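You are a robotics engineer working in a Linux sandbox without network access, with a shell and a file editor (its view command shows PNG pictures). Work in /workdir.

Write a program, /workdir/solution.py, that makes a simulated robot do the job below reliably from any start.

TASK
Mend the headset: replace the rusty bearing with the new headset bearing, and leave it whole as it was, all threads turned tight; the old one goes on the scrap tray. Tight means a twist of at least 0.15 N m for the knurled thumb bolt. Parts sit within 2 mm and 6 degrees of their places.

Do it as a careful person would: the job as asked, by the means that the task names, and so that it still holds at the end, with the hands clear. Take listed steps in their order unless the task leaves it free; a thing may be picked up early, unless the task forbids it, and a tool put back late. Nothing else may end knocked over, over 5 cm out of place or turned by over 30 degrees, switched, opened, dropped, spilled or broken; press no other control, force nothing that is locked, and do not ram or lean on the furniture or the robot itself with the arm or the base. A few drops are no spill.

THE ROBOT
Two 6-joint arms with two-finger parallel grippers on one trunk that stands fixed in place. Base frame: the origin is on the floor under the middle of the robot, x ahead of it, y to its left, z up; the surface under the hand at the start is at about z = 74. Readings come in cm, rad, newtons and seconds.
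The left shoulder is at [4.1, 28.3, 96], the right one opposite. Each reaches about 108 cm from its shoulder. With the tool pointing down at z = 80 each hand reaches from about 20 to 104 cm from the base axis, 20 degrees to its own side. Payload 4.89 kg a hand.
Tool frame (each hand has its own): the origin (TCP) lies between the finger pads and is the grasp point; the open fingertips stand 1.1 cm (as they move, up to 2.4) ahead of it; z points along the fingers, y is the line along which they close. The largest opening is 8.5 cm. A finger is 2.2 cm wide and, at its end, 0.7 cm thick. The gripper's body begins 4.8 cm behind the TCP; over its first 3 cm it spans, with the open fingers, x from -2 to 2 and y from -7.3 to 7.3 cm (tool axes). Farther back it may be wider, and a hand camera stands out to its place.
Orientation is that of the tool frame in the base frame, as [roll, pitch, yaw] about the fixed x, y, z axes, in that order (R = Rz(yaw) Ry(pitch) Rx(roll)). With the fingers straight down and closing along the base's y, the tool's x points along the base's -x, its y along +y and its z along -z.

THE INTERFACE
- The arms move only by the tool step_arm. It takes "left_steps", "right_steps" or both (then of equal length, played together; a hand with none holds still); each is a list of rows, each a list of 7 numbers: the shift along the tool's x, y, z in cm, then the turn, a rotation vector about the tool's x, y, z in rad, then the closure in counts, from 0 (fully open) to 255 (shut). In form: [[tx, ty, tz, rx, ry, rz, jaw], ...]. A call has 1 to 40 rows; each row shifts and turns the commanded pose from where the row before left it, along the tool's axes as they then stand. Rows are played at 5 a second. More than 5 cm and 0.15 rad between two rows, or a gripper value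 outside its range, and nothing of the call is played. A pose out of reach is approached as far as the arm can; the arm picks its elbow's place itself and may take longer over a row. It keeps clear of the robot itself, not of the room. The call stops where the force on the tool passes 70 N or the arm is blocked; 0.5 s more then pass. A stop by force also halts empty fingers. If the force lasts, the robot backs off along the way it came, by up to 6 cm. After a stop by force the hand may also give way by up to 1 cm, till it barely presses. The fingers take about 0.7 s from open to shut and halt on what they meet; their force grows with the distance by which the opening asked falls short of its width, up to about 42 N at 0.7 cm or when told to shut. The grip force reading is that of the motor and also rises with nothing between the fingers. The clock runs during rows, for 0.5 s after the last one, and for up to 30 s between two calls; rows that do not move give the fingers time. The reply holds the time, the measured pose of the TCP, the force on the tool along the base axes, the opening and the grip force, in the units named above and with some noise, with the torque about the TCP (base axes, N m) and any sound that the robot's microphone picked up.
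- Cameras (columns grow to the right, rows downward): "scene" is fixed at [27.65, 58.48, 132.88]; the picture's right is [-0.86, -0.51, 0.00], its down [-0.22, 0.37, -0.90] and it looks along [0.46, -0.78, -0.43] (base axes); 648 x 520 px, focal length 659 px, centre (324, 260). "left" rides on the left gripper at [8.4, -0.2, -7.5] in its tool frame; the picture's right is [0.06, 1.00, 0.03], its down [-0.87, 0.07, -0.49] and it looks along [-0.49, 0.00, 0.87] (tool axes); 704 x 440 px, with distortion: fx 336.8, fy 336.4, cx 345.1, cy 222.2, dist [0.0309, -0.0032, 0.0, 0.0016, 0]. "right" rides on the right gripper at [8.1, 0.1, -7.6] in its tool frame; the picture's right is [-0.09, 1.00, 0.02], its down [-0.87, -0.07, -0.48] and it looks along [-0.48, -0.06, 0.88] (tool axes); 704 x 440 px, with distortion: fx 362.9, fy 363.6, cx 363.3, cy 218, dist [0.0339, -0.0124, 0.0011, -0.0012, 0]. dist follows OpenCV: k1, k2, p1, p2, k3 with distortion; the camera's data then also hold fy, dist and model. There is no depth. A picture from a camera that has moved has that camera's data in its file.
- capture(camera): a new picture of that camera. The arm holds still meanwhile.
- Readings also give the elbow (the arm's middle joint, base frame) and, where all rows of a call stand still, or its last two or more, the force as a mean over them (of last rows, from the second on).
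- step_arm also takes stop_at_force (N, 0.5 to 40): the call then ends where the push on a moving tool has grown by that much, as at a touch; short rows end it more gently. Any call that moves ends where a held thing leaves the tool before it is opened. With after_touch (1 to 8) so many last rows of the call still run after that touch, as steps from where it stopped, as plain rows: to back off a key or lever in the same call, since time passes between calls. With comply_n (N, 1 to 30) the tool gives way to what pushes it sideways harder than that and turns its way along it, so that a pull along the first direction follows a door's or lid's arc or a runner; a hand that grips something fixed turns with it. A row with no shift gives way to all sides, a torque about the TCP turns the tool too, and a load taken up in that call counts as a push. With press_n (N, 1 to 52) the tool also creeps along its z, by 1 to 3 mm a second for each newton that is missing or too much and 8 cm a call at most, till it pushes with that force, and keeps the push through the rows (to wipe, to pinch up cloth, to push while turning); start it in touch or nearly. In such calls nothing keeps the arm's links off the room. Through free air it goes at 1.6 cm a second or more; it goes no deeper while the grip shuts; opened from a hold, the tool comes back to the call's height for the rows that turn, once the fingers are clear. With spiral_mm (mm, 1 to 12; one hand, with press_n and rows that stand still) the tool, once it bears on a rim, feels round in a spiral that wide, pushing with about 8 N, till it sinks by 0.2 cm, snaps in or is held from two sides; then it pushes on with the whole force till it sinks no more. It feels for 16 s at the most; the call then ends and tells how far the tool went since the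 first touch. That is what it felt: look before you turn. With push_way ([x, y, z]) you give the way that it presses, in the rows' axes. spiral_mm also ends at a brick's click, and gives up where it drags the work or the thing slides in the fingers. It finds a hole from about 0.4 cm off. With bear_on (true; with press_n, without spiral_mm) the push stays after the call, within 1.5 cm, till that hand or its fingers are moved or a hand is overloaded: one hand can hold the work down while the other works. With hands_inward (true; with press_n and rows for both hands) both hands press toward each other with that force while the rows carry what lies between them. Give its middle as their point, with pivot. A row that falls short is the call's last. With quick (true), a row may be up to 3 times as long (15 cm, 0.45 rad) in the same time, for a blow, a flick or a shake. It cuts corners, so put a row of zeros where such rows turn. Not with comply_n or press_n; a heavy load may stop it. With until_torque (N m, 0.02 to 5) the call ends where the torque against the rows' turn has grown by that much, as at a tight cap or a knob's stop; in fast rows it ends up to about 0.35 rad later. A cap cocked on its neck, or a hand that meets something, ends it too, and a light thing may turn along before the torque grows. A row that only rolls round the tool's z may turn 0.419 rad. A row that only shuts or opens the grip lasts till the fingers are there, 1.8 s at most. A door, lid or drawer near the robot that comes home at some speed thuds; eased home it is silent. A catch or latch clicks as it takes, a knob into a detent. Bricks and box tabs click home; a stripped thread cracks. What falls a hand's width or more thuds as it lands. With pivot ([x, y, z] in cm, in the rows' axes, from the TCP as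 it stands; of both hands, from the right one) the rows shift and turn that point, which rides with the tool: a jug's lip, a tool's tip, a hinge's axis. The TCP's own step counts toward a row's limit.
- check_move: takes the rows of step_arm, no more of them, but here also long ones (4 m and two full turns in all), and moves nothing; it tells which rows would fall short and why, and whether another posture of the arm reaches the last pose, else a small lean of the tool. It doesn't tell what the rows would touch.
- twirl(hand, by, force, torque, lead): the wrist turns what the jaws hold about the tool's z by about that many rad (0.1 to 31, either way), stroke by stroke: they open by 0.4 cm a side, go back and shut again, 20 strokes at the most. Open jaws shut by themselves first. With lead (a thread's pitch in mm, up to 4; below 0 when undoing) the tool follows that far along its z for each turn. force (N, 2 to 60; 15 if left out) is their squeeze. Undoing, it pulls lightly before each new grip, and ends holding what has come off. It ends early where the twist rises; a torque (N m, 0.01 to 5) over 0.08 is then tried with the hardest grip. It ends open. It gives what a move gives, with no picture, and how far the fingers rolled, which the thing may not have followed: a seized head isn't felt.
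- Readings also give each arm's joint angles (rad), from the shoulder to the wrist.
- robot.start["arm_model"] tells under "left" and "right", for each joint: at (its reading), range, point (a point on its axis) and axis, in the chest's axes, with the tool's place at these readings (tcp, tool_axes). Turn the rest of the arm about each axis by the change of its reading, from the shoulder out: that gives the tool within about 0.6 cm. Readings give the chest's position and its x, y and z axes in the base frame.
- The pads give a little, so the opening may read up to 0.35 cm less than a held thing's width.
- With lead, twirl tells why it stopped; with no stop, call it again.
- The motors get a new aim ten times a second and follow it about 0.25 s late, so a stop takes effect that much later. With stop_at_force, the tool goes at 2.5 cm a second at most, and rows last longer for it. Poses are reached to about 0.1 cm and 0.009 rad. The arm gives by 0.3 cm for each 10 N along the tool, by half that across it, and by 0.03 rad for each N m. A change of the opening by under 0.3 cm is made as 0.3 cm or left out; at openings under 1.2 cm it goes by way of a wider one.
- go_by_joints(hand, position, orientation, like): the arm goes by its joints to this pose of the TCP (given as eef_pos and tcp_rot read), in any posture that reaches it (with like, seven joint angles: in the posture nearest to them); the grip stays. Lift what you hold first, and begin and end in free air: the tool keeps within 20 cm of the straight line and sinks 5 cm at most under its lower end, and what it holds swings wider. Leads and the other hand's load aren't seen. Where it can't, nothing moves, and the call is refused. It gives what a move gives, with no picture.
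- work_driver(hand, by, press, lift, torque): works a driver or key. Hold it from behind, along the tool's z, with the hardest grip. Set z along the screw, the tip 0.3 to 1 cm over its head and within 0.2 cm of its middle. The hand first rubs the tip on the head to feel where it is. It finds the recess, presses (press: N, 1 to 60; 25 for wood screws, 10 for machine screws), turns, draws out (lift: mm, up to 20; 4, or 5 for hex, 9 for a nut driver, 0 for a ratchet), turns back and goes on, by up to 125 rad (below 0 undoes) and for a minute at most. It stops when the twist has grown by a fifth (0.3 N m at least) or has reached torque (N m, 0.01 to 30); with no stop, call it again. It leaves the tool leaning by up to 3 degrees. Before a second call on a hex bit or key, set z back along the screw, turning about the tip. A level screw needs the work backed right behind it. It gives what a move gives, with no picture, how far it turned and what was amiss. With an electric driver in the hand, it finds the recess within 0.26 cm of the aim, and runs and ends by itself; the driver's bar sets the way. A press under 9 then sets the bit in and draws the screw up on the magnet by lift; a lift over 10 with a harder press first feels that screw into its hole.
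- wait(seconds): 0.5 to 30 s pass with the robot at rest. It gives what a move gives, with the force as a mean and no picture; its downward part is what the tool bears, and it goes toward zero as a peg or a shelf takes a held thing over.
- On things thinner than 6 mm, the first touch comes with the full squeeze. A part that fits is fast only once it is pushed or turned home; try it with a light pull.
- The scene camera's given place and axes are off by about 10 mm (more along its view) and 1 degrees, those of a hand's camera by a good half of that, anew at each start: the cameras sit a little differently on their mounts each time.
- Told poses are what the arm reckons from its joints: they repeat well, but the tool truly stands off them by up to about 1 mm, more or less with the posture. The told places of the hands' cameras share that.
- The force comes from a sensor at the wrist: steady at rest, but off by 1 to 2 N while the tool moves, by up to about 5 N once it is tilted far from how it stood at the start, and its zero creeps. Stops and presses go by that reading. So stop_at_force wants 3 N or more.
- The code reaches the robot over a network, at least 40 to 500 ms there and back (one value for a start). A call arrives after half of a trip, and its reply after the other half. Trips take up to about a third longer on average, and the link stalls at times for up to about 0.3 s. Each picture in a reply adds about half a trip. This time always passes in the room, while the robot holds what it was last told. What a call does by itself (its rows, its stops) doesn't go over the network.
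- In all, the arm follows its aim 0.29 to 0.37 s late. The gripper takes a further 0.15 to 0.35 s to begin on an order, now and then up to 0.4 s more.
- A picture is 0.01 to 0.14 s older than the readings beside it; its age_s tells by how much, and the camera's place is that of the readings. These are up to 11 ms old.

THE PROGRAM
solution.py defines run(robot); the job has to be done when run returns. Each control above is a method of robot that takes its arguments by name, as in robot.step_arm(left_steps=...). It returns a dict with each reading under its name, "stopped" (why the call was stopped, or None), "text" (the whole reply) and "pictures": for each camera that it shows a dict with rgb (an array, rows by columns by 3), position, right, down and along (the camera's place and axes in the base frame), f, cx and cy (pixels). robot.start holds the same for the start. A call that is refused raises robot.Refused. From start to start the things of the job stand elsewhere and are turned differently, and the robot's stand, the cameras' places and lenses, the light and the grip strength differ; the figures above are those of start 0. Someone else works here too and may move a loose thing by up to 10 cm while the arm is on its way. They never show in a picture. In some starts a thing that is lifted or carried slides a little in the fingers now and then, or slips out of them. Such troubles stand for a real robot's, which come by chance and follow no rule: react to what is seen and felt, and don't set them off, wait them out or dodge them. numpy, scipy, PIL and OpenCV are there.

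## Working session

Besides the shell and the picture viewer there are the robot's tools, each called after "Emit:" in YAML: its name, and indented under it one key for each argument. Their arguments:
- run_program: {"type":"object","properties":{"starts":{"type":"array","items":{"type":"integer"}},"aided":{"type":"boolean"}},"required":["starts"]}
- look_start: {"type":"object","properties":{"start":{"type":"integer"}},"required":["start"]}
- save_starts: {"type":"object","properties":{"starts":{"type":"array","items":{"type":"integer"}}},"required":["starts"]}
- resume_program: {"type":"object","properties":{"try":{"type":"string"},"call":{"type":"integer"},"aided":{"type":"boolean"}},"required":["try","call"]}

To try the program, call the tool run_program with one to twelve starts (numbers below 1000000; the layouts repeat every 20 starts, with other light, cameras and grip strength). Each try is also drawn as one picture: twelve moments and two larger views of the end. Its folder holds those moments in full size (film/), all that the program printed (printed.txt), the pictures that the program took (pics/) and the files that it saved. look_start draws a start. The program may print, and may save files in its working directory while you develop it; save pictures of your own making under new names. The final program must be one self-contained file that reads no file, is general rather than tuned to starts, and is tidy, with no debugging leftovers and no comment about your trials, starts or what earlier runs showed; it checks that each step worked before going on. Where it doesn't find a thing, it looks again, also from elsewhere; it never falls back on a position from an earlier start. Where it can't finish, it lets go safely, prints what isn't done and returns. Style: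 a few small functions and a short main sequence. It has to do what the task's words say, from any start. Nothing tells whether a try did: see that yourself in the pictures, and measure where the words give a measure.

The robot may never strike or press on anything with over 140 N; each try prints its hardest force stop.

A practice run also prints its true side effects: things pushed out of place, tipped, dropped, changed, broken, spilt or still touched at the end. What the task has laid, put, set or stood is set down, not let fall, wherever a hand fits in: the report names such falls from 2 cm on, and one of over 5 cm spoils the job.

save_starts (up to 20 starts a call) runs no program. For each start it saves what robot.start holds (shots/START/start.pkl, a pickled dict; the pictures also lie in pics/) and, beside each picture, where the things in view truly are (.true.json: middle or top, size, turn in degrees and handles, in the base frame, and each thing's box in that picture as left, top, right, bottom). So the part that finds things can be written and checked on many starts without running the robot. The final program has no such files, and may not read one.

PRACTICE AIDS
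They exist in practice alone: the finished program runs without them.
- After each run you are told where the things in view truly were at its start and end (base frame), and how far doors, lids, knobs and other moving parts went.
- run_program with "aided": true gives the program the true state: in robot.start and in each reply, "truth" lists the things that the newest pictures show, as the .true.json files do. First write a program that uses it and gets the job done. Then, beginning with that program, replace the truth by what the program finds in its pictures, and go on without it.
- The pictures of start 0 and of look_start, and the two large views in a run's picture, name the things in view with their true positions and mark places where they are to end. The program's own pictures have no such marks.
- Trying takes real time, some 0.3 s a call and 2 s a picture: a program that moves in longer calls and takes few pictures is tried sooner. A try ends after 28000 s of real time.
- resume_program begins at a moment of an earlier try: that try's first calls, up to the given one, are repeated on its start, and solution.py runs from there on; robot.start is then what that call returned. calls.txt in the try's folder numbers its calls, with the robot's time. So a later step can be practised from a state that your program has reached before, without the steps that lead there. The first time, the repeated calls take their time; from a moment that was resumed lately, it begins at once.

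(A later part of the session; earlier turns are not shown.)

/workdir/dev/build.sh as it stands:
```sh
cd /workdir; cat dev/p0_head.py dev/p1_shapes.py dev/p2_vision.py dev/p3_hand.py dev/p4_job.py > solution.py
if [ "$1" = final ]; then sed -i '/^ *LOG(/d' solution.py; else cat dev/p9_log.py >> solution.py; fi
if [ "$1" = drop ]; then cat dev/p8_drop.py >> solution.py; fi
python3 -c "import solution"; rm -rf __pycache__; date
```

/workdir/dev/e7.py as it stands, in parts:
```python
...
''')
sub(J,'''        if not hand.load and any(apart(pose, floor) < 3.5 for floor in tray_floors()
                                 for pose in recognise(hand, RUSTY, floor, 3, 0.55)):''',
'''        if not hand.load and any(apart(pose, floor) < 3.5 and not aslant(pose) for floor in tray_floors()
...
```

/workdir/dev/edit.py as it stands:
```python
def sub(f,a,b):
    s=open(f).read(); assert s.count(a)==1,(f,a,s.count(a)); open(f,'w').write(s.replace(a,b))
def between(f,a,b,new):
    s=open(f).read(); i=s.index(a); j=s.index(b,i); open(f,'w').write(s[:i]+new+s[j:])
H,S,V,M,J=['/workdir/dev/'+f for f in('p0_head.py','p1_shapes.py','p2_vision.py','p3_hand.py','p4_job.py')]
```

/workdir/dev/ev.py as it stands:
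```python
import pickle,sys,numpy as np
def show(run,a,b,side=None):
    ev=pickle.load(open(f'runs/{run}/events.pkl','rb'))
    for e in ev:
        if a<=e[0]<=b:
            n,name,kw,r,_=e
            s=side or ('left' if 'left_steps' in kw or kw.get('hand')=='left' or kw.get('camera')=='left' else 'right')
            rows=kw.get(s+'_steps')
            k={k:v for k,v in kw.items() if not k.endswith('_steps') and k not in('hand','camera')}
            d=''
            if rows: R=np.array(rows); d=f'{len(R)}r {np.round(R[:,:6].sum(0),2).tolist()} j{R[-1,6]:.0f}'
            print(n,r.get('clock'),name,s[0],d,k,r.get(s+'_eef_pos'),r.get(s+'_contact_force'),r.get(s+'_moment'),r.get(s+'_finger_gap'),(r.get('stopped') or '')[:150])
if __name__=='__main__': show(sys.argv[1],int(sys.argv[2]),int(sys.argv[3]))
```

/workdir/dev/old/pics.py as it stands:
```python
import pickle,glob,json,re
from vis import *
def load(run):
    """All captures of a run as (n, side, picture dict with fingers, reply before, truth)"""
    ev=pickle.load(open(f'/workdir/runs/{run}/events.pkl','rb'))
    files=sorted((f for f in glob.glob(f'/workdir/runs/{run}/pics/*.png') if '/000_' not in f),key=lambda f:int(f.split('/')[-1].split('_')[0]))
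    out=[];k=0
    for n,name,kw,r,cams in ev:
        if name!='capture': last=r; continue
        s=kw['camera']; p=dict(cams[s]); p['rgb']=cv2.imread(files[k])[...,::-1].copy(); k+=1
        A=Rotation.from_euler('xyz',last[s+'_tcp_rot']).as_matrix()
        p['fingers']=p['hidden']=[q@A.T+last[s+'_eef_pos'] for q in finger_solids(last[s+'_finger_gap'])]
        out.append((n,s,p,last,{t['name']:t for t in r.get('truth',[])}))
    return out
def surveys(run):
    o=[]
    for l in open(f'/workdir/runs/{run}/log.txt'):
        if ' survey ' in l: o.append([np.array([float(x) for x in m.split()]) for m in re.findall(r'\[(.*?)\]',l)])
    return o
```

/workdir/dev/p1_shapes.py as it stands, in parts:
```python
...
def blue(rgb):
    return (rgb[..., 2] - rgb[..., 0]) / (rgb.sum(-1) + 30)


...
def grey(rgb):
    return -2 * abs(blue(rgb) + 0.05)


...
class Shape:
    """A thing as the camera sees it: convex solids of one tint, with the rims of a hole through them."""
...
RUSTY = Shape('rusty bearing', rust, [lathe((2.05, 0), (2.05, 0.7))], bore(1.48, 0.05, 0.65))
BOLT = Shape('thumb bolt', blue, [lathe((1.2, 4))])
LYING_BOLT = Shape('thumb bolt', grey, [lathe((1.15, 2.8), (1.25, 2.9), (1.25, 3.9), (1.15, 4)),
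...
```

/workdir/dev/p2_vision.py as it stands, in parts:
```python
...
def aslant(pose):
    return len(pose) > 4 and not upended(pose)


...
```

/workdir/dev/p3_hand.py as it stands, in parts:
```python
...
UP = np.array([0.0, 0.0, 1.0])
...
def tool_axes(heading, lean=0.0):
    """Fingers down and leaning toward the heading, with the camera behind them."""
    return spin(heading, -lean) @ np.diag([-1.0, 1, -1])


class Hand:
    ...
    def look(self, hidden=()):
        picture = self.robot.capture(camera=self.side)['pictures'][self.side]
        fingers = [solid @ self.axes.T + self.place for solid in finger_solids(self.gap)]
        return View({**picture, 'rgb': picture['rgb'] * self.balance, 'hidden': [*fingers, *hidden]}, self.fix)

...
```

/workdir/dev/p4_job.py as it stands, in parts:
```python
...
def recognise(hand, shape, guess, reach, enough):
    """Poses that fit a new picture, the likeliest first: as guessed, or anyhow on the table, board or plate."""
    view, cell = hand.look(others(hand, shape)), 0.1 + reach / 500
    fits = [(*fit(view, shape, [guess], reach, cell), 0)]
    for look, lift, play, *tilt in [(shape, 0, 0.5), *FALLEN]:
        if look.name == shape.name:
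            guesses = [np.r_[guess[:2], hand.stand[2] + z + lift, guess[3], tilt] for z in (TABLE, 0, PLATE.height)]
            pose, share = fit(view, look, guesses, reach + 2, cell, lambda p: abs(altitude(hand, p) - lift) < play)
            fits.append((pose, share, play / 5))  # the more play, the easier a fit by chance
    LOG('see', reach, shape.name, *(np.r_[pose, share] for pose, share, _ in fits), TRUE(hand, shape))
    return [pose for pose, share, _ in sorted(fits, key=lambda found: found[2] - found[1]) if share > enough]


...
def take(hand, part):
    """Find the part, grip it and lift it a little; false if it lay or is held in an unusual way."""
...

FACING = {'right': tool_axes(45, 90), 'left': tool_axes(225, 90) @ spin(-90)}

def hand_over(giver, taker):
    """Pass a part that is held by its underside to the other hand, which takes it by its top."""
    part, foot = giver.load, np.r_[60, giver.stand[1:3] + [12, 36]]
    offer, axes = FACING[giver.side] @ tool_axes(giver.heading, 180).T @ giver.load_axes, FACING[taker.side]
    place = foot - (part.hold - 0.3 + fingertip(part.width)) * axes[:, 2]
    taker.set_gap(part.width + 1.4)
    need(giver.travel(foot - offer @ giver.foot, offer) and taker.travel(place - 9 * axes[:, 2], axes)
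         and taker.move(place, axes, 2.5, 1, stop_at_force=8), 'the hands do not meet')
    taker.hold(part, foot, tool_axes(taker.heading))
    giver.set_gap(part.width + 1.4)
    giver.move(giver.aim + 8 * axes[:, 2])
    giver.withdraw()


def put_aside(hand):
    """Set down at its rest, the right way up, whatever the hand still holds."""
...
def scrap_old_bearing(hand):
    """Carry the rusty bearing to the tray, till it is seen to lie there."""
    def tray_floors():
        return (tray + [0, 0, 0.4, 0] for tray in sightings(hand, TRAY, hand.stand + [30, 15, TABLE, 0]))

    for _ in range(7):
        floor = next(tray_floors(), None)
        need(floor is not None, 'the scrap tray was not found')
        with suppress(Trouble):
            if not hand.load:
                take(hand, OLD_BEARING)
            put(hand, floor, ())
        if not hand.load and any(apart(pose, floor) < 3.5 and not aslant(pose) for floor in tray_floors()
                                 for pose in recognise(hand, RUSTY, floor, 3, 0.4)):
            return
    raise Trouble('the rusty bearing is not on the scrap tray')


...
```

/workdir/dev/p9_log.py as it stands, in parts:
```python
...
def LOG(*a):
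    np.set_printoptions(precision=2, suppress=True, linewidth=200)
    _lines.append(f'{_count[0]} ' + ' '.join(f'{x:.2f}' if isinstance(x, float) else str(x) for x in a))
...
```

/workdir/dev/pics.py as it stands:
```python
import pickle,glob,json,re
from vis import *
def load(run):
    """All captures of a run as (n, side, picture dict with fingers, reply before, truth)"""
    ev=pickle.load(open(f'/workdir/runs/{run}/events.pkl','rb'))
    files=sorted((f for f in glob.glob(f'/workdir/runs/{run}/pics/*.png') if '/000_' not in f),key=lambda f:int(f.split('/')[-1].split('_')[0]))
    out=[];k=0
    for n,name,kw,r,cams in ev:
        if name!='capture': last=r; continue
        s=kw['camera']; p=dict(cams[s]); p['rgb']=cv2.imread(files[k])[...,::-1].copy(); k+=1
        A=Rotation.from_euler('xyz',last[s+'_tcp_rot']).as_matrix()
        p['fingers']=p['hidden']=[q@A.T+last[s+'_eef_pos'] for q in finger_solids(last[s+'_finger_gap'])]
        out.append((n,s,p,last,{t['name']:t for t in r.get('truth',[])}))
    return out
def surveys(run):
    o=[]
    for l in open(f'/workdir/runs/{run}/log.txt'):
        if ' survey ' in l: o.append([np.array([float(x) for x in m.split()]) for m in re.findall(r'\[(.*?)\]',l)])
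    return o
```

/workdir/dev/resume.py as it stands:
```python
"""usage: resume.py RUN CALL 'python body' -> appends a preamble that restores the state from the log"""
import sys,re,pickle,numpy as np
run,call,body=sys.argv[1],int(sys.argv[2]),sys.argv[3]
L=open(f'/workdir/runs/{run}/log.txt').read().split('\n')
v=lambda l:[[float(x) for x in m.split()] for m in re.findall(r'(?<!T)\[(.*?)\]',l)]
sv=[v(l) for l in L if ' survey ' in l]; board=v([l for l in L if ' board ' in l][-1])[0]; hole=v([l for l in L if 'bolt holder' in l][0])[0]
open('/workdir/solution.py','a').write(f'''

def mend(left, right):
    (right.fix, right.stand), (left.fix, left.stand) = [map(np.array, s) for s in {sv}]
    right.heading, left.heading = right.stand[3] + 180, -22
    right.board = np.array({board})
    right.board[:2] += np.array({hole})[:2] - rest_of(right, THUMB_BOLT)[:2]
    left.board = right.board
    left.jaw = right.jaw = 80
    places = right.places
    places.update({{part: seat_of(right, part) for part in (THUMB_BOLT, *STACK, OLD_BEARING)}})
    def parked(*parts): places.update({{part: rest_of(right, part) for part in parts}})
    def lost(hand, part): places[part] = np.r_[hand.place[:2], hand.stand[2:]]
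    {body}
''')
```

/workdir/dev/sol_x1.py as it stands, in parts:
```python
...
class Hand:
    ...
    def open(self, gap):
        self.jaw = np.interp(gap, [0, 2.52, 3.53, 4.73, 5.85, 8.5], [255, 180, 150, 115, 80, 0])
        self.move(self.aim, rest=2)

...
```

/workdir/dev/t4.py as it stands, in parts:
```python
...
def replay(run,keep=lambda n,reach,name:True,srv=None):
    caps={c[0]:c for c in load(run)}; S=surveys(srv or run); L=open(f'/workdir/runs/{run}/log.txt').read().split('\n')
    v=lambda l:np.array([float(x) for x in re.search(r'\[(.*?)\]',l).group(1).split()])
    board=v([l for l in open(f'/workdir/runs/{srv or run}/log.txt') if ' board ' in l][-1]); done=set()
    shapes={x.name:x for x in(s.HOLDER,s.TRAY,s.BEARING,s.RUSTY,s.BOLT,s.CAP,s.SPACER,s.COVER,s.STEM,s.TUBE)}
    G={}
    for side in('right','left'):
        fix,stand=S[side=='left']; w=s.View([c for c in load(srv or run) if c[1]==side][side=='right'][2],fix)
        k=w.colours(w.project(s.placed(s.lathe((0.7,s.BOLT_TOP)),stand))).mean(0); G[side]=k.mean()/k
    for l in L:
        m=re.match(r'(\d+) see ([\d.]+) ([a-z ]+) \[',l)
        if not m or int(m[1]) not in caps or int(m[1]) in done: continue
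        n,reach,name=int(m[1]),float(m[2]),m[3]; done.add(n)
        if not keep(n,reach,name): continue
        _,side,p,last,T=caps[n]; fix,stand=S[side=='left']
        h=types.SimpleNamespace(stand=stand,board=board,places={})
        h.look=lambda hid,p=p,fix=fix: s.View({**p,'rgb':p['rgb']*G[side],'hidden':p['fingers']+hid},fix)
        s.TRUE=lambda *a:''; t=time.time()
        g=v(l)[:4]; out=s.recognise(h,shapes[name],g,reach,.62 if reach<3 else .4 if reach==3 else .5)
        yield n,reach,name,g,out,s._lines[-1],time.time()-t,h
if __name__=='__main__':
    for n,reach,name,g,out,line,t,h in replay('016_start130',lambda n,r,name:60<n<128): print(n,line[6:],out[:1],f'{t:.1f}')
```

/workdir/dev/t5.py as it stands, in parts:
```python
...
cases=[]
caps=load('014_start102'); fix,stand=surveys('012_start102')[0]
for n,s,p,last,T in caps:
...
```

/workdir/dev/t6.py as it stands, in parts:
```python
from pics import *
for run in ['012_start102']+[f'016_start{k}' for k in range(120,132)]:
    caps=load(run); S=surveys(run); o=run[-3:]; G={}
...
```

View /tmp/a.jpg

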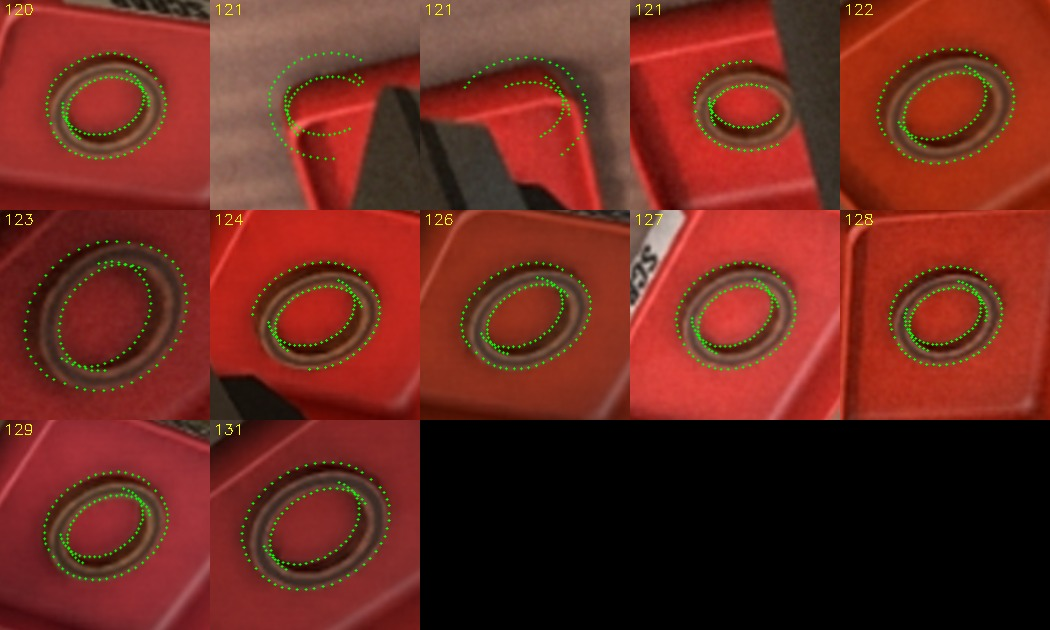

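```bash
cd /workdir/dev && sed -n '/new bearing/,/hold new/p' ../runs/016_start121/log.txt | cut -c1-80 | head -24; cat > e9.py <<'E'
from edit import *
sub(S,"BOLT = Shape('thumb bolt', blue","SCRAPPED = Shape('rusty bearing on the tray', teal, RUSTY.solids, RUSTY.rims)\nBOLT = Shape('thumb bolt', blue")
sub(S,"abs(blue(rgb) + 0.05)","abs(blue(rgb))")
sub(J,'''3.5 and not aslant(pose) for floor in tray_floors()
                                 for pose in recognise(hand, RUSTY, floor, 3, 0.4)):''','''3.5 for floor in tray_floors()
                                 for pose in recognise(hand, SCRAPPED, floor, 3, 0.55)):''')
sub('t4.py',"s.recognise(h,shapes[name],","s.recognise(h,s.SCRAPPED if reach==3 else shapes[name],")
E
python3 e9.py; cd ..; bash dev/build.sh; cd dev; cat > t7.py <<'E'
from t4 import *
for k in (120,121,122,123,124,125,126,127,128,129,131):
    print(k,[re.findall(r'([\d.]+) *\]',line) for n,reach,name,g,out,line,t,h in replay(f'016_start{k}',lambda n,r,name:r==3)])
E
python3 t7.py; cat > t8.py <<'E'
from t4 import *
for run,srv,keep in(('016_start130',None,lambda n,r,name:60<n<128),('014_start102','012_start102',lambda n,r,name:n<60)):
    for n,reach,name,g,out,line,t,h in replay(run,keep,srv): print(n,reach,re.findall(r'([\d.]+) *\]',line),np.round(out[:1],1))
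E
python3 t8.py
```

```text
152 see 24 new bearing [ 73.99  -9.78  76.33 -77.18] 0.62 
154 see 24 scrap tray [ 93.93  -2.05  74.33 -89.08] 0.19 
154 see 24 scrap tray [ 93.93  -2.05  74.33 -89.08] 0.19 
156 see 24 scrap tray [95.06 -6.9  74.33  3.09] 0.80 
162 grip rusty bearing [ 0. 39.] [ 0.03 -0.11 -0.02]
163 hold rusty bearing [1.03 0.08 2.46] 4.08
170 down rusty bearing 0 [0.01 0.08 0.04] 
175 see 24 scrap tray [ 89.77  -8.55  74.33 -69.5 ] 0.30 
175 see 24 scrap tray [ 89.77  -8.55  74.33 -69.5 ] 0.30 
177 see 24 scrap tray [95.13 -6.67 74.33  2.7 ] 0.82 
178 see 3 rusty bearing [92.61 -9.73 74.73  2.7 ] 0.62 
178 see 3 rusty bearing [92.91 -9.75 74.33  2.7 ] 0.60 
178 see 3 rusty bearing [  92.84   -9.91   75.33 -167.09   34.69] 0.75 
178 see 24 scrap tray [95.13 -6.67 74.33  2.7 ] 0.82 
179 see 3 rusty bearing [91.29 -3.98 74.73  2.7 ] 0.42 
179 see 3 rusty bearing [93.42 -9.77 74.33  2.7 ] 0.58 
179 see 3 rusty bearing [  92.84   -9.91   75.33 -167.54   34.75] 0.79 
181 see 24 scrap tray [61.21  1.12 74.33 -3.83] 0.32 
181 see 24 scrap tray [61.21  1.12 74.33 -3.83] 0.32 
183 see 24 scrap tray [ 89.86 -29.    74.33   2.42] 0.38 
183 see 24 scrap tray [ 89.86 -29.    74.33   2.42] 0.38 
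185 see 24 scrap tray [95.05 -6.63 74.33  2.11] 0.94 
186 see 3 rusty bearing [95.04 -6.49 74.73  2.11] 0.88 
190 see 2.50 new bearing [ 73.94  -9.84  76.33 -77.18] 1.00 
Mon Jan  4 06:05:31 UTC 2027
120 [['0.62', '0.65']]
121 [['0.02', '0.'], ['0.07', '0.'], ['0.86', '0.85']]
122 [['0.78', '0.77']]
123 [['0.8', '0.84']]
124 [['0.82', '0.8']]
125 [['0.11', '0.22'], ['0.11', '0.18'], ['0.14', '0.07'], ['0.17', '0.05'], ['0.21', '0.22']]
126 [['0.79', '0.8']]
127 [['0.83', '0.82']]
128 [['0.68', '0.75']]
129 [['0.77', '0.77']]
131 [['0.62', '0.63']]
64 2.5 ['0.', '0.77', '0.56', '0.'] [[ 75.6 -22.8  76.  -73.9]]
67 24.0 ['1.', '1.', '0.65', '1.'] [[ 75.  -20.2  76.  -73.9]]
71 2.5 ['0.35', '0.35', '0.33', '0.92'] [[ 75.1 -19.9  80.  -73.9 180. ]]
76 2.5 ['0.38', '0.38', '0.36', '0.89'] [[ 75.1 -19.9  80.  -73.9 180. ]]
83 24.0 ['1.', '1.', '0.53', '0.73'] [[ 75.7 -19.7  76.  -73.9]]
87 2.5 ['0.38', '0.38', '0.29', '0.9'] [[ 75.1 -19.9  80.  -73.9 180. ]]
92 2.5 ['0.35', '0.35', '0.32', '0.87'] [[ 75.1 -19.9  80.  -73.9 180. ]]
95 24.0 ['0.98', '0.98', '0.64', '0.91'] [[ 74.2 -20.2  76.  -73.9]]
99 2.5 ['0.35', '0.35', '0.31', '0.9'] [[ 75.  -19.9  80.  -73.9 180. ]]
104 2.5 ['0.35', '0.35', '0.3', '0.94'] [[ 75.1 -19.9  80.  -73.9 180. ]]
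107 24.0 ['0.94', '0.94', '0.61', '0.99'] [[ 74.9 -21.4  76.  -73.9]]
111 2.5 ['0.5', '0.5', '0.62', '0.79'] [[ 75.  -19.9  80.  -73.9 180. ]]
122 24.0 ['0.83', '0.83', '0.88', '0.9'] [[ 75.  -19.2  76.  -73.9]]
126 2.5 ['0.15', '0.35', '0.33', '0.87'] [[ 75.1 -19.8  80.  -73.9 180. ]]
4 2.5 ['0.', '0.', '0.17', '0.07'] []
7 24.0 ['0.77', '0.77', '0.85', '0.73'] [[ 54.6 -20.9  74.7 -91. ]]
11 2.5 ['0.23', '0.23', '0.94', '0.44'] [[ 50.4 -20.5  75.   -4.4  71. ]]
16 2.5 ['0.29', '0.29', '0.98', '0.42'] [[ 50.4 -20.5  75.   -5.1  71. ]]
21 2.5 ['0.1', '0.21', '0.95', '0.26'] [[ 50.3 -20.6  75.   -4.5  71. ]]
24 24.0 ['0.5', '0.52', '0.72', '0.4'] [[ 62.  -11.5  76.3  -1.5  71. ]]
28 2.5 ['0.25', '0.27', '0.26', '0.22'] []
33 2.5 ['0.04', '0.27', '0.95', '0.38'] [[ 50.3 -20.5  75.   -4.3  71. ]]
36 24.0 ['0.62', '0.62', '0.95', '0.71'] [[ 50.4 -20.5  75.   -4.3  71. ]]
40 2.5 ['0.25', '0.25', '0.97', '0.43'] [[ 50.4 -20.5  75.   -4.6  71. ]]
45 2.5 ['0.27', '0.27', '0.91', '0.39'] [[ 50.3 -20.6  75.   -3.4  71. ]]
50 2.5 ['0.04', '0.35', '0.95', '0.2'] [[ 50.4 -20.5  75.   -4.8  71. ]]
53 24.0 ['0.4', '0.4', '0.66', '0.43'] [[  63.5  -12.8   76.3 -259.1   71. ]]
57 2.5 ['0.12', '0.31', '0.9', '0.22'] [[ 50.3 -20.6  75.   -3.7  71. ]]
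```

```bash
cd /workdir/dev && python3 - <<'E'
from edit import *
sub(J,"SCRAPPED, floor, 3, 0.55","SCRAPPED, floor, 3, 0.45")
E
cat > t9.py <<'E'
from t4 import *
import collections
D=collections.defaultdict(list)
for k in (120,121,122,123,124,126,127,128,129,131):
    for n,reach,name,g,out,line,t,h in replay(f'016_start{k}',lambda n,r,name:r<3 or name=='new bearing'):
        sh=[float(x) for x in re.findall(r'([\d.]+) *\]',line)]
        if not out or len(out[0])>4 or abs(out[0][:3]-g[:3]).max()>.06: print(k,n,reach,name,g,sh,out[:1])
        else: D[name,reach].append(sh+[t])
for k,v in D.items(): v=np.array(v); print(k,len(v),'min',v[:,0].min(),'others max',v[:,1:].max(0))
E
python3 t9.py; cat ../runs/016_start120/log.txt | grep -n "down\|holder\|survey" | cut -c1-60
```

```text
121 217 2.5 head tube [ 39.28 -41.91  75.66 -77.12] [0.85, 0.85] [array([ 39.28, -41.99,  75.66, -77.31])]
122 252 2.5 bearing cover [ 48.52   4.6   75.04 -90.68] [0.04, 0.95, 0.45, 0.97] [array([ 51.7 ,   0.34,  75.04, -90.68])]
122 310 2.5 spacer [  56.37   -6.54   75.04 -178.65] [0.44, 0.44, 0.99] [array([  56.56,   -6.75,   75.6 , -181.05,   27.75])]
127 207 2.5 head tube [ 50.26 -32.84  75.12 -67.62] [0.93, 0.93] [array([ 50.27, -32.91,  75.12, -67.69])]
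('bolt holder', 2.5) 10 min 0.9 others max [0.62 0.25]
('new bearing', 24.0) 10 min 0.59 others max [0.71 0.82 5.43]
('new bearing', 2.5) 10 min 1.0 others max [0.35 1.   1.66]
('head tube', 2.5) 8 min 0.71 others max [ 0.95 13.79]
('bearing cover', 2.5) 11 min 0.85 others max [0.98 0.55 0.99 1.56]
('spacer', 2.5) 11 min 0.9 others max [0.96 0.98 1.45]
('stem', 2.5) 10 min 0.74 others max [0.85 9.2 ]
('top cap', 2.5) 10 min 0.92 others max [1.   0.76 1.   1.46]
('thumb bolt', 2.5) 10 min 0.88 others max [0.94 0.61 0.42 2.21]
1:16 survey [-0.07 -0.07 -0.11 -0.21  0.52  0.22] [  62.96  
3:20 see 2.50 bolt holder [  70.08  -24.06   77.84 -104.63] 
4:35 survey [ 0.02  0.23  0.39  0.55 -0.11  0.13] [  62.99  
10:64 down thumb bolt 0 [-0.01  0.05 -0.02] 
13:80 down top cap 0 [-0.03  0.03  0.02] 
16:96 down stem 0 [0.07 0.05 0.01] 
19:113 down spacer 0 [ 0.01  0.01 -0.05] 
22:130 down bearing cover 0 [ 0.09  0.01 -0.03] 
25:146 down head tube 0 [0.08 0.04 0.01] 
30:168 down rusty bearing 0 [-0.1  -0.06  0.08] 
38:199 down new bearing 0 [-0.04  0.11  0.15] 
39:201 down new bearing 12 [-0.02  0.09 -0.09] 
46:233 down head tube 0 [ 0.03 -0.01  0.41] 
53:265 down bearing cover 0 [0.01 0.03 0.01] 
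58:288 down spacer 0 [ 0.01 -0.02 -0.01] 
64:316 down stem 0 [-0.01 -0.    0.  ] 
69:338 down top cap 0 [-0.04 -0.01 -0.05] 
74:362 down thumb bolt 0 [-0.02  0.02  0.05] 
```

```bash
cd /workdir/dev && python3 - <<'E'
from edit import *
sub(J,"        if look.name == shape.name:\n","        if look.name == shape.name and fits[0][1] < 0.88:\n")
sub('resume.py',"    left.jaw = right.jaw = 80\n","""    left.jaw = right.jaw = 80
    import dataclasses
    def flip(hand, part, **kw):
        take(hand, part)
        hand.load = dataclasses.replace(part, hold=0.38, rest_ledges=(), **kw)
        hand.foot = hand.foot + part.shape.height * UP @ hand.load_axes
        hand.load_axes = tool_axes(hand.heading, 180 + part.lean)
        twin = hand.load
        put_aside(hand)
        places[part] = places.pop(twin)
        LOG('FLIPPED', part.shape.name)
""")
E
cd ..; bash dev/build.sh; python3 dev/ev.py 016_start120 146 150 | cut -c1-120; python3 dev/resume.py 016_start120 148 'parked(THUMB_BOLT, *STACK); right.balance = np.array([0.95, 1.0, 1.05])
    flip(right, TOP_CAP); park(right, TOP_CAP)
    flip(right, BEARING_COVER); park(right, BEARING_COVER)
    flip(right, THUMB_BOLT, rest=(11, 12, 0)); park(right, THUMB_BOLT)
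    right.withdraw(); places[NEW_BEARING] = np.array([82.9, 2.2, left.stand[2] + 0.8, 0]); flip(left, NEW_BEARING); park(left, NEW_BEARING)'
```

```text
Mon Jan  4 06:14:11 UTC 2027
146 504.4 step_arm r 17r [0.0, 0.0, 1.5, 0.0, 0.0, 0.0] j255 {'stop_at_force': 4} [51.7, -25.86, 85.03] [-0.1, 0.5, -1.0
147 506.4 step_arm r 3r [0.0, 0.0, 0.0, 0.0, 0.0, 0.0] j82 {} [51.71, -25.86, 85.05] [-0.4, 0.6, 1.4] [-0.1, -0.06, -0.0
148 507.8 step_arm r 2r [-0.01, -0.0, -3.0, 0.0, 0.0, 0.0] j82 {} [51.66, -25.87, 88.04] [-0.5, 0.0, 0.7] [-0.01, -0.06,
149 510.4 step_arm r 8r [-0.02, -0.02, -12.3, 0.0, 0.0, 0.0] j82 {} [51.67, -25.85, 100.32] [-0.3, 0.3, 0.5] [-0.07, -0.
150 513.5 step_arm r 11r [20.36, -9.48, -11.7, 0.0, 0.0, 1.32] j82 {} [42.08, -48.08, 111.98] [-0.2, 0.3, 0.9] [-0.06, -
```

Emit:
resume_program:
  try: "016_start120"
  call: 148
  aided: true

```text
start 120: the program ran to its end; ended at 603 s after 38 calls; force stops 0; side effects: none; picture: runs/017_start120/film.png
truly, at the start (base frame, cm): headset bearing middle [82.9, 2.2, 76.0], turned 86.0 degrees; head tube middle [63.3, -5.4, 84.1], turned -105.0 degrees; bearing cover middle [62.9, -7.0, 89.1], turned -105.0 degrees; headset spacer middle [62.9, -7.0, 90.1], turned -105.0 degrees; handlebar stem middle [62.4, -9.1, 92.7], turned -105.0 degrees; top cap middle [62.9, -7.0, 94.7], turned -105.0 degrees; knurled thumb bolt middle [62.9, -7.0, 94.8], turned -105.0 degrees; scrap tray middle [95.1, 8.4, 75.0], turned -115.0 degrees; fork stand middle [62.9, -7.0, 84.7], turned -105.0 degrees; headset board middle [61.8, -8.0, 75.8], turned -89.0 degrees
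truly, at the end (base frame, cm): headset bearing middle [82.9, 2.2, 76.0], turned 86.0 degrees; head tube middle [52.1, -24.3, 79.4], turned -104.0 degrees; bearing cover middle [50.1, 5.7, 75.3], turned -105.0 degrees; headset spacer middle [49.7, -1.8, 75.5], turned -104.0 degrees; handlebar stem middle [49.3, -12.4, 76.9], turned -105.0 degrees; top cap middle [61.1, -25.7, 75.4], turned 23.0 degrees; knurled thumb bolt middle [70.0, -23.9, 77.4], turned 76.0 degrees; rusty bearing middle [62.9, -7.0, 79.8], turned -105.0 degrees; scrap tray middle [95.1, 8.4, 75.0], turned -115.0 degrees
The headset is not mended: the hands do not meet.
```

```bash
cd /workdir && cat runs/017_start120/log.txt | cut -c1-150; python3 dev/ev.py 017_start120 10 30 | cut -c1-220; python3 - <<'E'
import pickle
ev=pickle.load(open('runs/017_start120/events.pkl','rb'))
for e in ev[11:20]: print(e[0],e[3].get('right_joint angles'),e[3].get('left_joint angles'),e[3]['text'][:160].replace('\n',' '))
E
```

```text
5 see 2.50 top cap [  61.12  -25.72   74.84 -104.63    0.98] T[61.1,-25.6,75.4] y-104 t0
10 grip top cap [ 0. -0.] [ 0.04  0.06 -0.  ]
11 hold top cap [0.06 0.   3.02] 3.49
16 NEED the hands do not meet
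24 hold top cap [-0.25 -0.07  2.4 ] 3.49
32 down top cap 0 [0.02 0.1  0.07] T[61.1,-25.7,75.5] y23 t179
10 528.7 step_arm r 1r [0.0, -0.04, 0.2, -0.0, 0.0, 0.0] j111 {'stop_at_force': 6} [61.16, -25.66, 77.85] [-0.5, 0.4, 1.1] [-0.06, -0.07, -0.01] 4.83 
11 530.8 step_arm r 3r [0.0, 0.0, 0.0, 0.0, 0.0, 0.0] j255 {} [61.16, -25.66, 77.86] [-0.4, 0.2, 1.6] [-0.03, -0.08, -0.01] 3.49 
12 533.0 step_arm r 6r [0.0, 0.01, -1.5, 0.0, 0.0, 0.0] j255 {'stop_at_force': 22} [61.17, -25.67, 79.35] [-0.1, -0.1, 0.3] [0.0, -0.02, -0.03] 3.49 
13 535.0 step_arm l 3r [0.0, 0.0, 0.0, 0.0, 0.0, 0.0] j111 {} [42.03, 30.01, 111.93] [0.8, 0.1, 0.2] [-0.02, 0.11, -0.01] 4.83 
14 538.4 step_arm r 12r [0.05, 0.1, -18.05, 0.0, 0.0, 0.0] j255 {} [61.12, -25.65, 97.38] [-0.4, 0.6, 0.0] [-0.1, -0.05, -0.03] 3.49 
15 542.0 step_arm r 13r [-25.88, 14.95, 3.64, 0.42, -1.53, 0.41] j255 {} [58.5, 3.46, 111.02] [0.1, -3.2, 2.2] [-0.1, 0.19, 0.15] 3.49 
16 545.6 step_arm l 14r [-29.48, -7.89, 0.24, 1.48, 0.61, 0.61] j111 {} [67.57, 13.28, 110.77] [3.6, 1.9, -0.9] [-0.06, 0.15, -0.13] 4.83 
17 549.3 step_arm l 13r [29.27, 6.42, 0.08, -1.44, -0.6, -0.6] j111 {} [41.94, 30.11, 112.11] [0.8, 0.8, 0.1] [-0.11, 0.1, -0.02] 4.83 
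18 551.3 step_arm l 3r [0.0, 0.0, 0.0, 0.0, 0.0, 0.0] j75 {} [41.96, 30.1, 112.1] [0.8, 0.6, 0.1] [-0.09, 0.1, -0.02] 6.05 
19 552.7 step_arm l 2r [-0.04, -0.08, 0.08, -0.01, -0.0, -0.0] j75 {} [41.98, 30.02, 112.03] [1.1, 0.3, 0.0] [-0.04, 0.15, 0.0] 6.05 
20 554.9 step_arm l 3r [0.0, 0.0, 0.0, 0.0, 0.0, 0.0] j111 {} [41.98, 30.02, 112.03] [0.7, 0.5, 0.0] [-0.06, 0.1, -0.01] 4.83 
21 556.2 step_arm r 2r [0.06, -0.02, 0.06, -0.0, 0.0, -0.0] j255 {} [58.6, 3.5, 110.9] [-0.4, -3.1, 2.7] [-0.17, 0.27, 0.11] 3.49 
22 560.3 step_arm l 14r [-29.51, -7.89, 0.24, 1.48, 0.61, 0.61] j111 {} [67.48, 13.29, 110.83] [3.7, 1.6, -0.7] [-0.04, 0.11, -0.17] 4.83 
23 565.0 step_arm l 19r [-0.29, -0.08, 8.91, 0.02, 0.01, 0.01] j111 {'stop_at_force': 8} [61.52, 6.81, 110.66] [4.4, 2.3, -0.5] [-0.01, 0.11, -0.16] 4.83 
24 567.9 step_arm l 3r [0.0, 0.0, 0.0, 0.0, 0.0, 0.0] j255 {} [61.51, 6.77, 110.8] [3.7, 3.6, 4.3] [-0.06, 0.11, -0.17] 3.49 
25 570.7 step_arm r 3r [0.0, 0.0, 0.0, 0.0, 0.0, 0.0] j111 {} [58.58, 3.45, 110.79] [-0.3, -3.0, 2.3] [-0.09, 0.2, 0.12] 4.83 
26 572.4 step_arm r 3r [0.01, -0.01, -8.0, 0.0, 0.0, 0.0] j111 {} [52.92, -2.21, 110.88] [-0.1, -2.4, 2.4] [-0.1, 0.24, 0.06] 4.83 
27 576.4 step_arm r 15r [10.57, -35.95, -24.71, 0.62, 1.48, 0.61] j111 {} [42.15, -48.01, 112.15] [-0.2, 0.5, 0.9] [-0.09, -0.02, -0.02] 4.83 
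28 None check_move l 2r [-22.31, 10.26, 46.46, -1.54, 0.3, 0.31] j255 {} None None None None 
29 580.5 step_arm l 13r [-25.26, -1.93, 21.17, -1.54, 0.3, 0.31] j255 {} [61.0, -25.41, 99.31] [0.0, 1.0, 0.2] [-0.15, 0.01, 0.0] 3.49 
30 583.0 step_arm l 7r [-0.07, -0.0, 18.74, -0.0, -0.0, 0.0] j255 {} [61.0, -25.38, 80.6] [0.9, 0.1, 0.9] [-0.02, 0.12, -0.01] 3.49 
12 [0.054, 0.503, 0.0, 1.925, 2.419, 1.573, -1.262] [-0.038, -0.328, 0.0, 1.902, 1.576, 1.571, -0.044] clock: 533.0 left_eef_pos: [42.02, 30.01, 111.93] left_tcp_rot: [3.141, 0.002, 3.138] left_contact_force: [0.3, -0.2, 0.4] left_moment: [0.01, 0.04, -0.01] left
13 [0.054, 0.503, 0.0, 1.925, 2.419, 1.573, -1.262] [-0.038, -0.328, 0.0, 1.902, 1.576, 1.571, -0.044] clock: 535.0 left_eef_pos: [42.03, 30.01, 111.93] left_tcp_rot: [3.141, 0.002, 3.138] left_contact_force: [0.8, 0.1, 0.2] left_mean force: [0.45, 0.05, 0.32] le
14 [0.054, 0.241, 0.0, 1.74, 1.972, 1.573, -1.262] [-0.038, -0.328, 0.0, 1.902, 1.576, 1.571, -0.044] clock: 538.4 left_eef_pos: [42.02, 30.01, 111.93] left_tcp_rot: [3.141, 0.002, 3.138] left_contact_force: [0.7, -0.2, 0.3] left_moment: [0.02, 0.1, -0.01] left_
15 [0.375, 0.511, 0.0, 2.018, 4.103, 1.161, 0.005] [-0.04, -0.328, 0.0, 1.902, 1.576, 1.571, -0.044] clock: 542.0 left_eef_pos: [42.02, 30.02, 111.93] left_tcp_rot: [3.141, 0.002, 3.138] left_contact_force: [0.2, 0.1, 0.0] left_moment: [-0.03, 0.01, -0.01] left
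16 [0.375, 0.511, 0.0, 2.018, 4.102, 1.161, 0.005] [-0.026, 1.227, 0.0, 0.047, -0.241, 0.798, -1.52] clock: 545.6 left_eef_pos: [67.57, 13.28, 110.77] left_tcp_rot: [-1.611, -0.012, 2.372] left_contact_force: [3.6, 1.9, -0.9] left_moment: [-0.06, 0.15, -0.13] l
17 [0.375, 0.513, 0.0, 2.018, 4.102, 1.162, 0.005] [-0.051, -0.332, 0.0, 1.899, 1.564, 1.56, -0.052] clock: 549.3 left_eef_pos: [41.94, 30.11, 112.11] left_tcp_rot: [-3.131, -0.002, 3.14] left_contact_force: [0.8, 0.8, 0.1] left_moment: [-0.11, 0.1, -0.02] left
18 [0.375, 0.513, 0.0, 2.018, 4.102, 1.162, 0.005] [-0.051, -0.332, 0.0, 1.897, 1.564, 1.56, -0.052] clock: 551.3 left_eef_pos: [41.96, 30.1, 112.1] left_tcp_rot: [-3.131, -0.002, 3.14] left_contact_force: [0.8, 0.6, 0.1] left_mean force: [0.79, 0.59, 0.16] lef
19 [0.375, 0.513, 0.0, 2.018, 4.102, 1.162, 0.005] [-0.04, -0.326, 0.0, 1.897, 1.566, 1.569, -0.044] clock: 552.7 left_eef_pos: [41.98, 30.02, 112.03] left_tcp_rot: [-3.14, -0.005, 3.14] left_contact_force: [1.1, 0.3, 0.0] left_moment: [-0.04, 0.15, 0.0] left_f
20 [0.375, 0.513, 0.0, 2.018, 4.102, 1.162, 0.005] [-0.042, -0.326, 0.0, 1.897, 1.566, 1.569, -0.044] clock: 554.9 left_eef_pos: [41.98, 30.02, 112.03] left_tcp_rot: [-3.138, -0.005, 3.14] left_contact_force: [0.7, 0.5, 0.0] left_mean force: [0.81, 0.32, 0.0] le
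```

View /workdir/runs/017_start120/film.png

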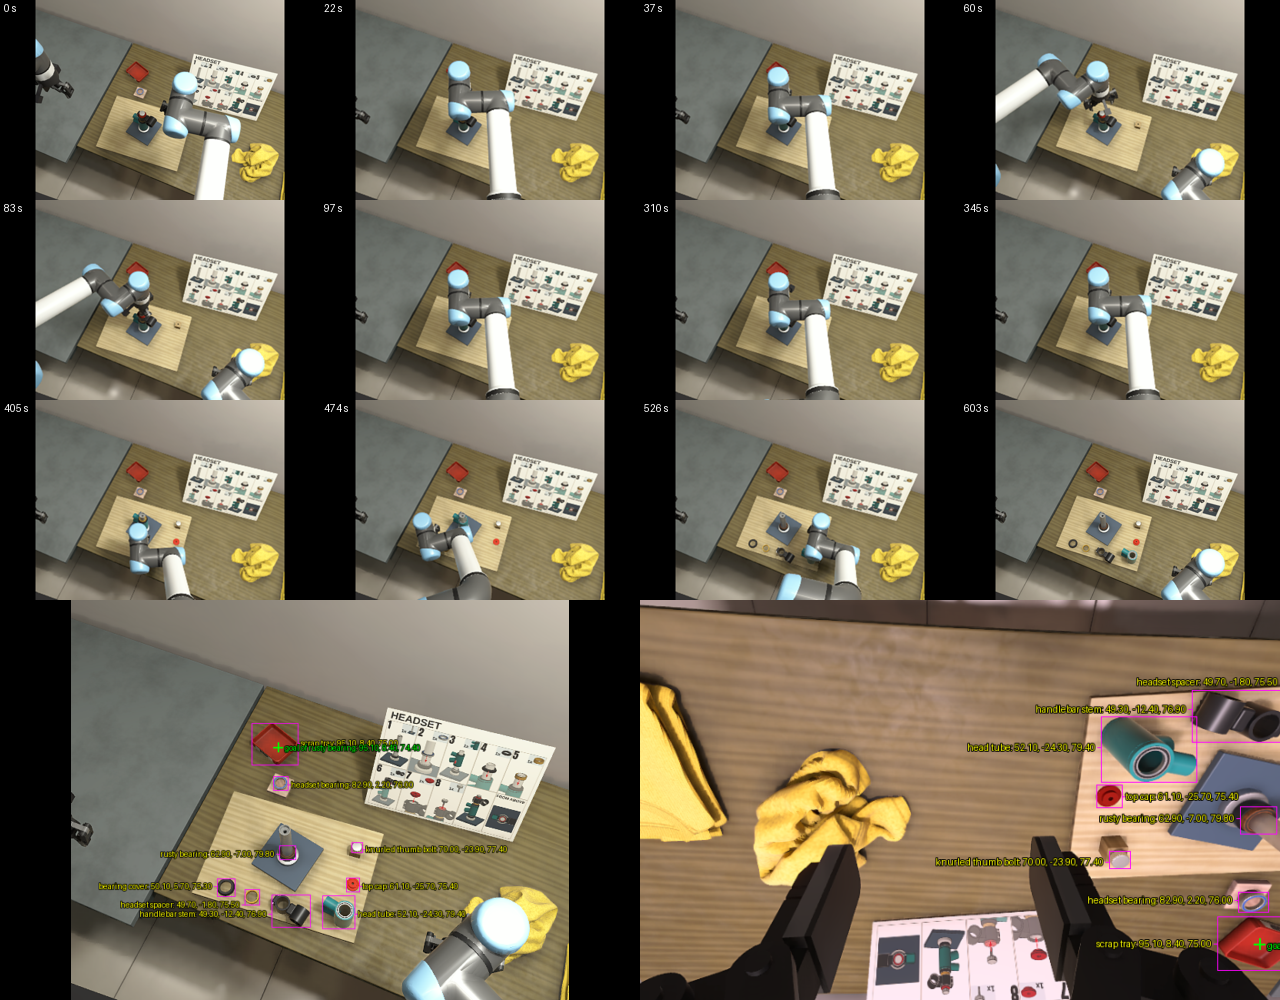

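```bash
cd /workdir/dev && python3 - <<'E'
from edit import *
sub(J,"{'right': tool_axes(45, 90), 'left': tool_axes(225, 90)","{'right': tool_axes(50, 90), 'left': tool_axes(230, 90)")
sub(J,"np.r_[60, giver.stand[1:3] + [12, 36]]","np.array([51, 2, giver.stand[2] + 37])")
E
cd ..; bash dev/build.sh; python3 dev/resume.py 016_start120 148 'parked(THUMB_BOLT, *STACK); right.balance = np.array([0.95, 1.0, 1.05])
    flip(right, TOP_CAP); park(right, TOP_CAP)
    flip(right, BEARING_COVER); park(right, BEARING_COVER)
    flip(right, THUMB_BOLT, rest=(11, 12, 0)); park(right, THUMB_BOLT)
    right.withdraw(); places[NEW_BEARING] = np.array([82.9, 2.2, left.stand[2] + 0.8, 0]); flip(left, NEW_BEARING); park(left, NEW_BEARING)'
```

```text
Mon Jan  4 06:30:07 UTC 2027
```

Emit:
resume_program:
  try: "016_start120"
  call: 148
  aided: true

```text
start 120: the program ran to its end; ended at 959 s after 226 calls; force stops 0; side effects: none; picture: runs/018_start120/film.png
truly, at the start (base frame, cm): headset bearing middle [82.9, 2.2, 76.0], turned 86.0 degrees; head tube middle [63.3, -5.4, 84.1], turned -105.0 degrees; bearing cover middle [62.9, -7.0, 89.1], turned -105.0 degrees; headset spacer middle [62.9, -7.0, 90.1], turned -105.0 degrees; handlebar stem middle [62.4, -9.1, 92.7], turned -105.0 degrees; top cap middle [62.9, -7.0, 94.7], turned -105.0 degrees; knurled thumb bolt middle [62.9, -7.0, 94.8], turned -105.0 degrees; scrap tray middle [95.1, 8.4, 75.0], turned -115.0 degrees; fork stand middle [62.9, -7.0, 84.7], turned -105.0 degrees; headset board middle [61.8, -8.0, 75.8], turned -89.0 degrees
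truly, at the end (base frame, cm): headset bearing middle [82.9, 2.2, 76.0], turned 86.0 degrees; head tube middle [52.1, -24.3, 79.4], turned -104.0 degrees; bearing cover middle [50.2, 5.5, 75.3], turned -104.0 degrees; headset spacer middle [49.7, -1.8, 75.5], turned -104.0 degrees; handlebar stem middle [49.3, -12.4, 76.9], turned -105.0 degrees; top cap middle [61.1, -25.8, 75.4], turned -103.0 degrees; knurled thumb bolt middle [44.9, 26.8, 74.7], turned -152.0 degrees; rusty bearing middle [62.9, -7.0, 79.8], turned -105.0 degrees; scrap tray middle [95.1, 8.4, 75.0], turned -115.0 degrees
The headset is not mended: there is no room for the hand at the thumb bolt.
```

```bash
cd /workdir && cat runs/018_start120/log.txt | sed 's/  */ /g' | cut -c1-230 | head -70
```

```text
5 see 2.50 top cap [ 61.12 -25.72 74.84 -104.63 0.96] T[61.1,-25.6,75.4] y-104 t0
10 grip top cap [ 0. -0.] [ 0.04 0.06 -0. ]
11 hold top cap [0.06 0. 3.02] 3.49
18 hold top cap [-0.02 0.03 2.43] 3.49
26 down top cap 0 [ 0.01 -0. 0.12] T[61.1,-25.8,75.4] y22 t179
30 FLIPPED top cap
34 see 2.50 top cap [ 61.02 -26.16 74.84 -104.8 0.52] [ 61.02 -26.16 74.84 -104.8 0.52] [ 61.08 -25.88 75.91 -104.8 180. 1. ] [ 61.05 -25.97 74.39 -56.69 -0.06 1. ] T[61.0,-25.8,75.4] y22 t180
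39 grip top cap [ 0. -0.] [-0.02 -0.04 0.01]
40 hold top cap [-0.05 -0.02 1.36] 3.46
41 NEED the top cap is not held straight
41 TROUBLE the top cap is not held straight T[61.1,-25.8,76.9] y22 t180
47 hold top cap [0.03 0.09 2.8 ] 3.46
55 down top cap 0 [-0.02 0.04 0.11] T[61.1,-25.8,75.4] y-103 t0
61 follow [-0.03 0. 0. 0.17] 0.89
65 see 2.50 top cap [ 61.08 -25.88 74.84 -104.8 1. ] T[61.1,-25.8,75.4] y-103 t0
70 grip top cap [ 0. -0.] [ 0.02 -0.06 -0.03]
71 hold top cap [-0.05 0.03 3. ] 3.49
75 down top cap 0 [-0.02 -0.12 -0.03] T[61.1,-25.8,75.4] y-103 t0
82 see 2.50 bearing cover [ 50.14 5.59 74.84 -104.63 0.97] T[50.1,5.7,75.3] y-105 t0
87 grip bearing cover [ 0. -0.] [ 0.02 -0.05 -0.04]
88 hold bearing cover [-0.03 0.03 2.25] 4.67
95 hold bearing cover [ 0. -0.02 2.26] 4.67
103 down bearing cover 0 [-0.03 0. -0.02] T[49.9,5.6,75.3] y68 t180
107 FLIPPED bearing cover
111 see 2.50 bearing cover [ 49.9 5.5 74.84 -104.8 0.46] [ 49.9 5.5 74.84 -104.8 0.46] [ 49.89 5.46 75.74 -104.8 180. 0.77] [ 49.81 5.23 75.59 -145.25 4.32 0.66] T[49.9,5.6,75.3] y68 t180
116 grip bearing cover [ 0. -0.] [ 0.01 0. -0. ]
117 hold bearing cover [0. 0.01 1.36] 4.64
118 NEED the bearing cover is not held straight
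118 TROUBLE the bearing cover is not held straight T[49.9,5.6,76.8] y68 t180
124 hold bearing cover [-0.01 -0.01 1.97] 4.64
132 down bearing cover 0 [ 0.06 -0.01 0.17] T[50.1,5.5,75.5] y-105 t1
138 follow [ 0. -0. 0. 0.13] 0.91
142 see 2.50 bearing cover [ 50.17 5.43 74.84 -104.8 0.97] T[50.1,5.5,75.3] y-104 t0
147 grip bearing cover [ 0. -0.] [-0.03 0.01 -0.01]
148 hold bearing cover [-0.01 -0.02 2.26] 4.67
152 down bearing cover 0 [ 0.15 -0.14 -0.02] T[50.2,5.5,75.3] y-104 t0
159 see 2.50 thumb bolt [ 70.06 -24.12 75.44 -104.63 0.9 ] T[70.0,-23.9,77.4] y76 t0
164 grip thumb bolt [ 0. -0.] [0.04 0.03 0.04]
165 hold thumb bolt [0.05 0.04 5.04] 2.53
172 hold thumb bolt [-0.04 0.06 2.45] 2.53
```

```bash
cd /workdir && tail -n +38 runs/018_start120/log.txt | cut -c1-200 | head; python3 - <<'E'
import pickle
ev=pickle.load(open('runs/018_start120/events.pkl','rb'))
for e in ev[171:179]: print(e[0],e[1],e[3].get('right_joint angles'),e[3].get('left_joint angles'),e[3]['text'][:420].replace('\n',' ') if e[1]=='check_move' else e[3]['stopped'])
for e in ev[20:24]: print(e[0],e[1],e[3].get('left_joint angles'),e[3]['text'][:420].replace('\n',' ') if e[1]=='check_move' else e[3]['stopped'])
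E
```

```text
164 grip thumb bolt [ 0. -0.] [0.04 0.03 0.04]
165 hold thumb bolt [0.05 0.04 5.04] 2.53
172 hold thumb bolt [-0.04  0.06  2.45] 2.53
172 step_arm [0.349, 0.375, 0.0, 2.232, 4.177, 1.049, -0.002] [0.098, 0.639, 0.0, 1.143, 0.211, 0.599, -1.571] None
173 step_arm [0.349, 0.375, 0.0, 2.232, 4.177, 1.049, 0.0] [0.098, 0.639, 0.0, 1.145, 0.213, 0.599, -1.571] None
174 step_arm [0.208, 0.243, 0.0, 2.456, 4.271, 0.908, 0.0] [0.098, 0.639, 0.0, 1.143, 0.213, 0.599, -1.571] None
175 step_arm [-0.543, -0.368, 0.0, 1.923, 1.552, 1.569, -0.545] [0.098, 0.639, 0.0, 1.143, 0.213, 0.599, -1.571] None
176 check_move None None left hand would fall short: row 1, 2 (row 1: joint 3 at its end (1 is at the shoulder); short by 3.5 cm and 0.157 rad; another posture of the arm reaches the last pose)
177 check_move None None left hand would fall short: row 1, 2 (row 1: joint 3 at its end (1 is at the shoulder); short by 4.2 cm and 0.192 rad; another posture of the arm reaches the last pose)
178 check_move None None left hand would fall short: row 1, 2 (row 1: joint 3 at its end (1 is at the shoulder); short by 3.1 cm and 0.157 rad; another posture of the arm reaches the last pose)
179 check_move None None left hand would fall short: row 1, 2 (row 1: joint 3 at its end (1 is at the shoulder); short by 5.2 cm and 0.227 rad; another posture of the arm reaches the last pose)
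21 step_arm [0.099, 0.642, 0.0, 1.138, 0.209, 0.602, -1.571] None
22 check_move None every row is in reach
23 step_arm [0.733, 1.115, 0.0, 0.218, 1.333, 1.569, -0.433] None
24 step_arm [0.733, 1.121, 0.0, 0.696, 1.817, 1.569, -0.435] None
```

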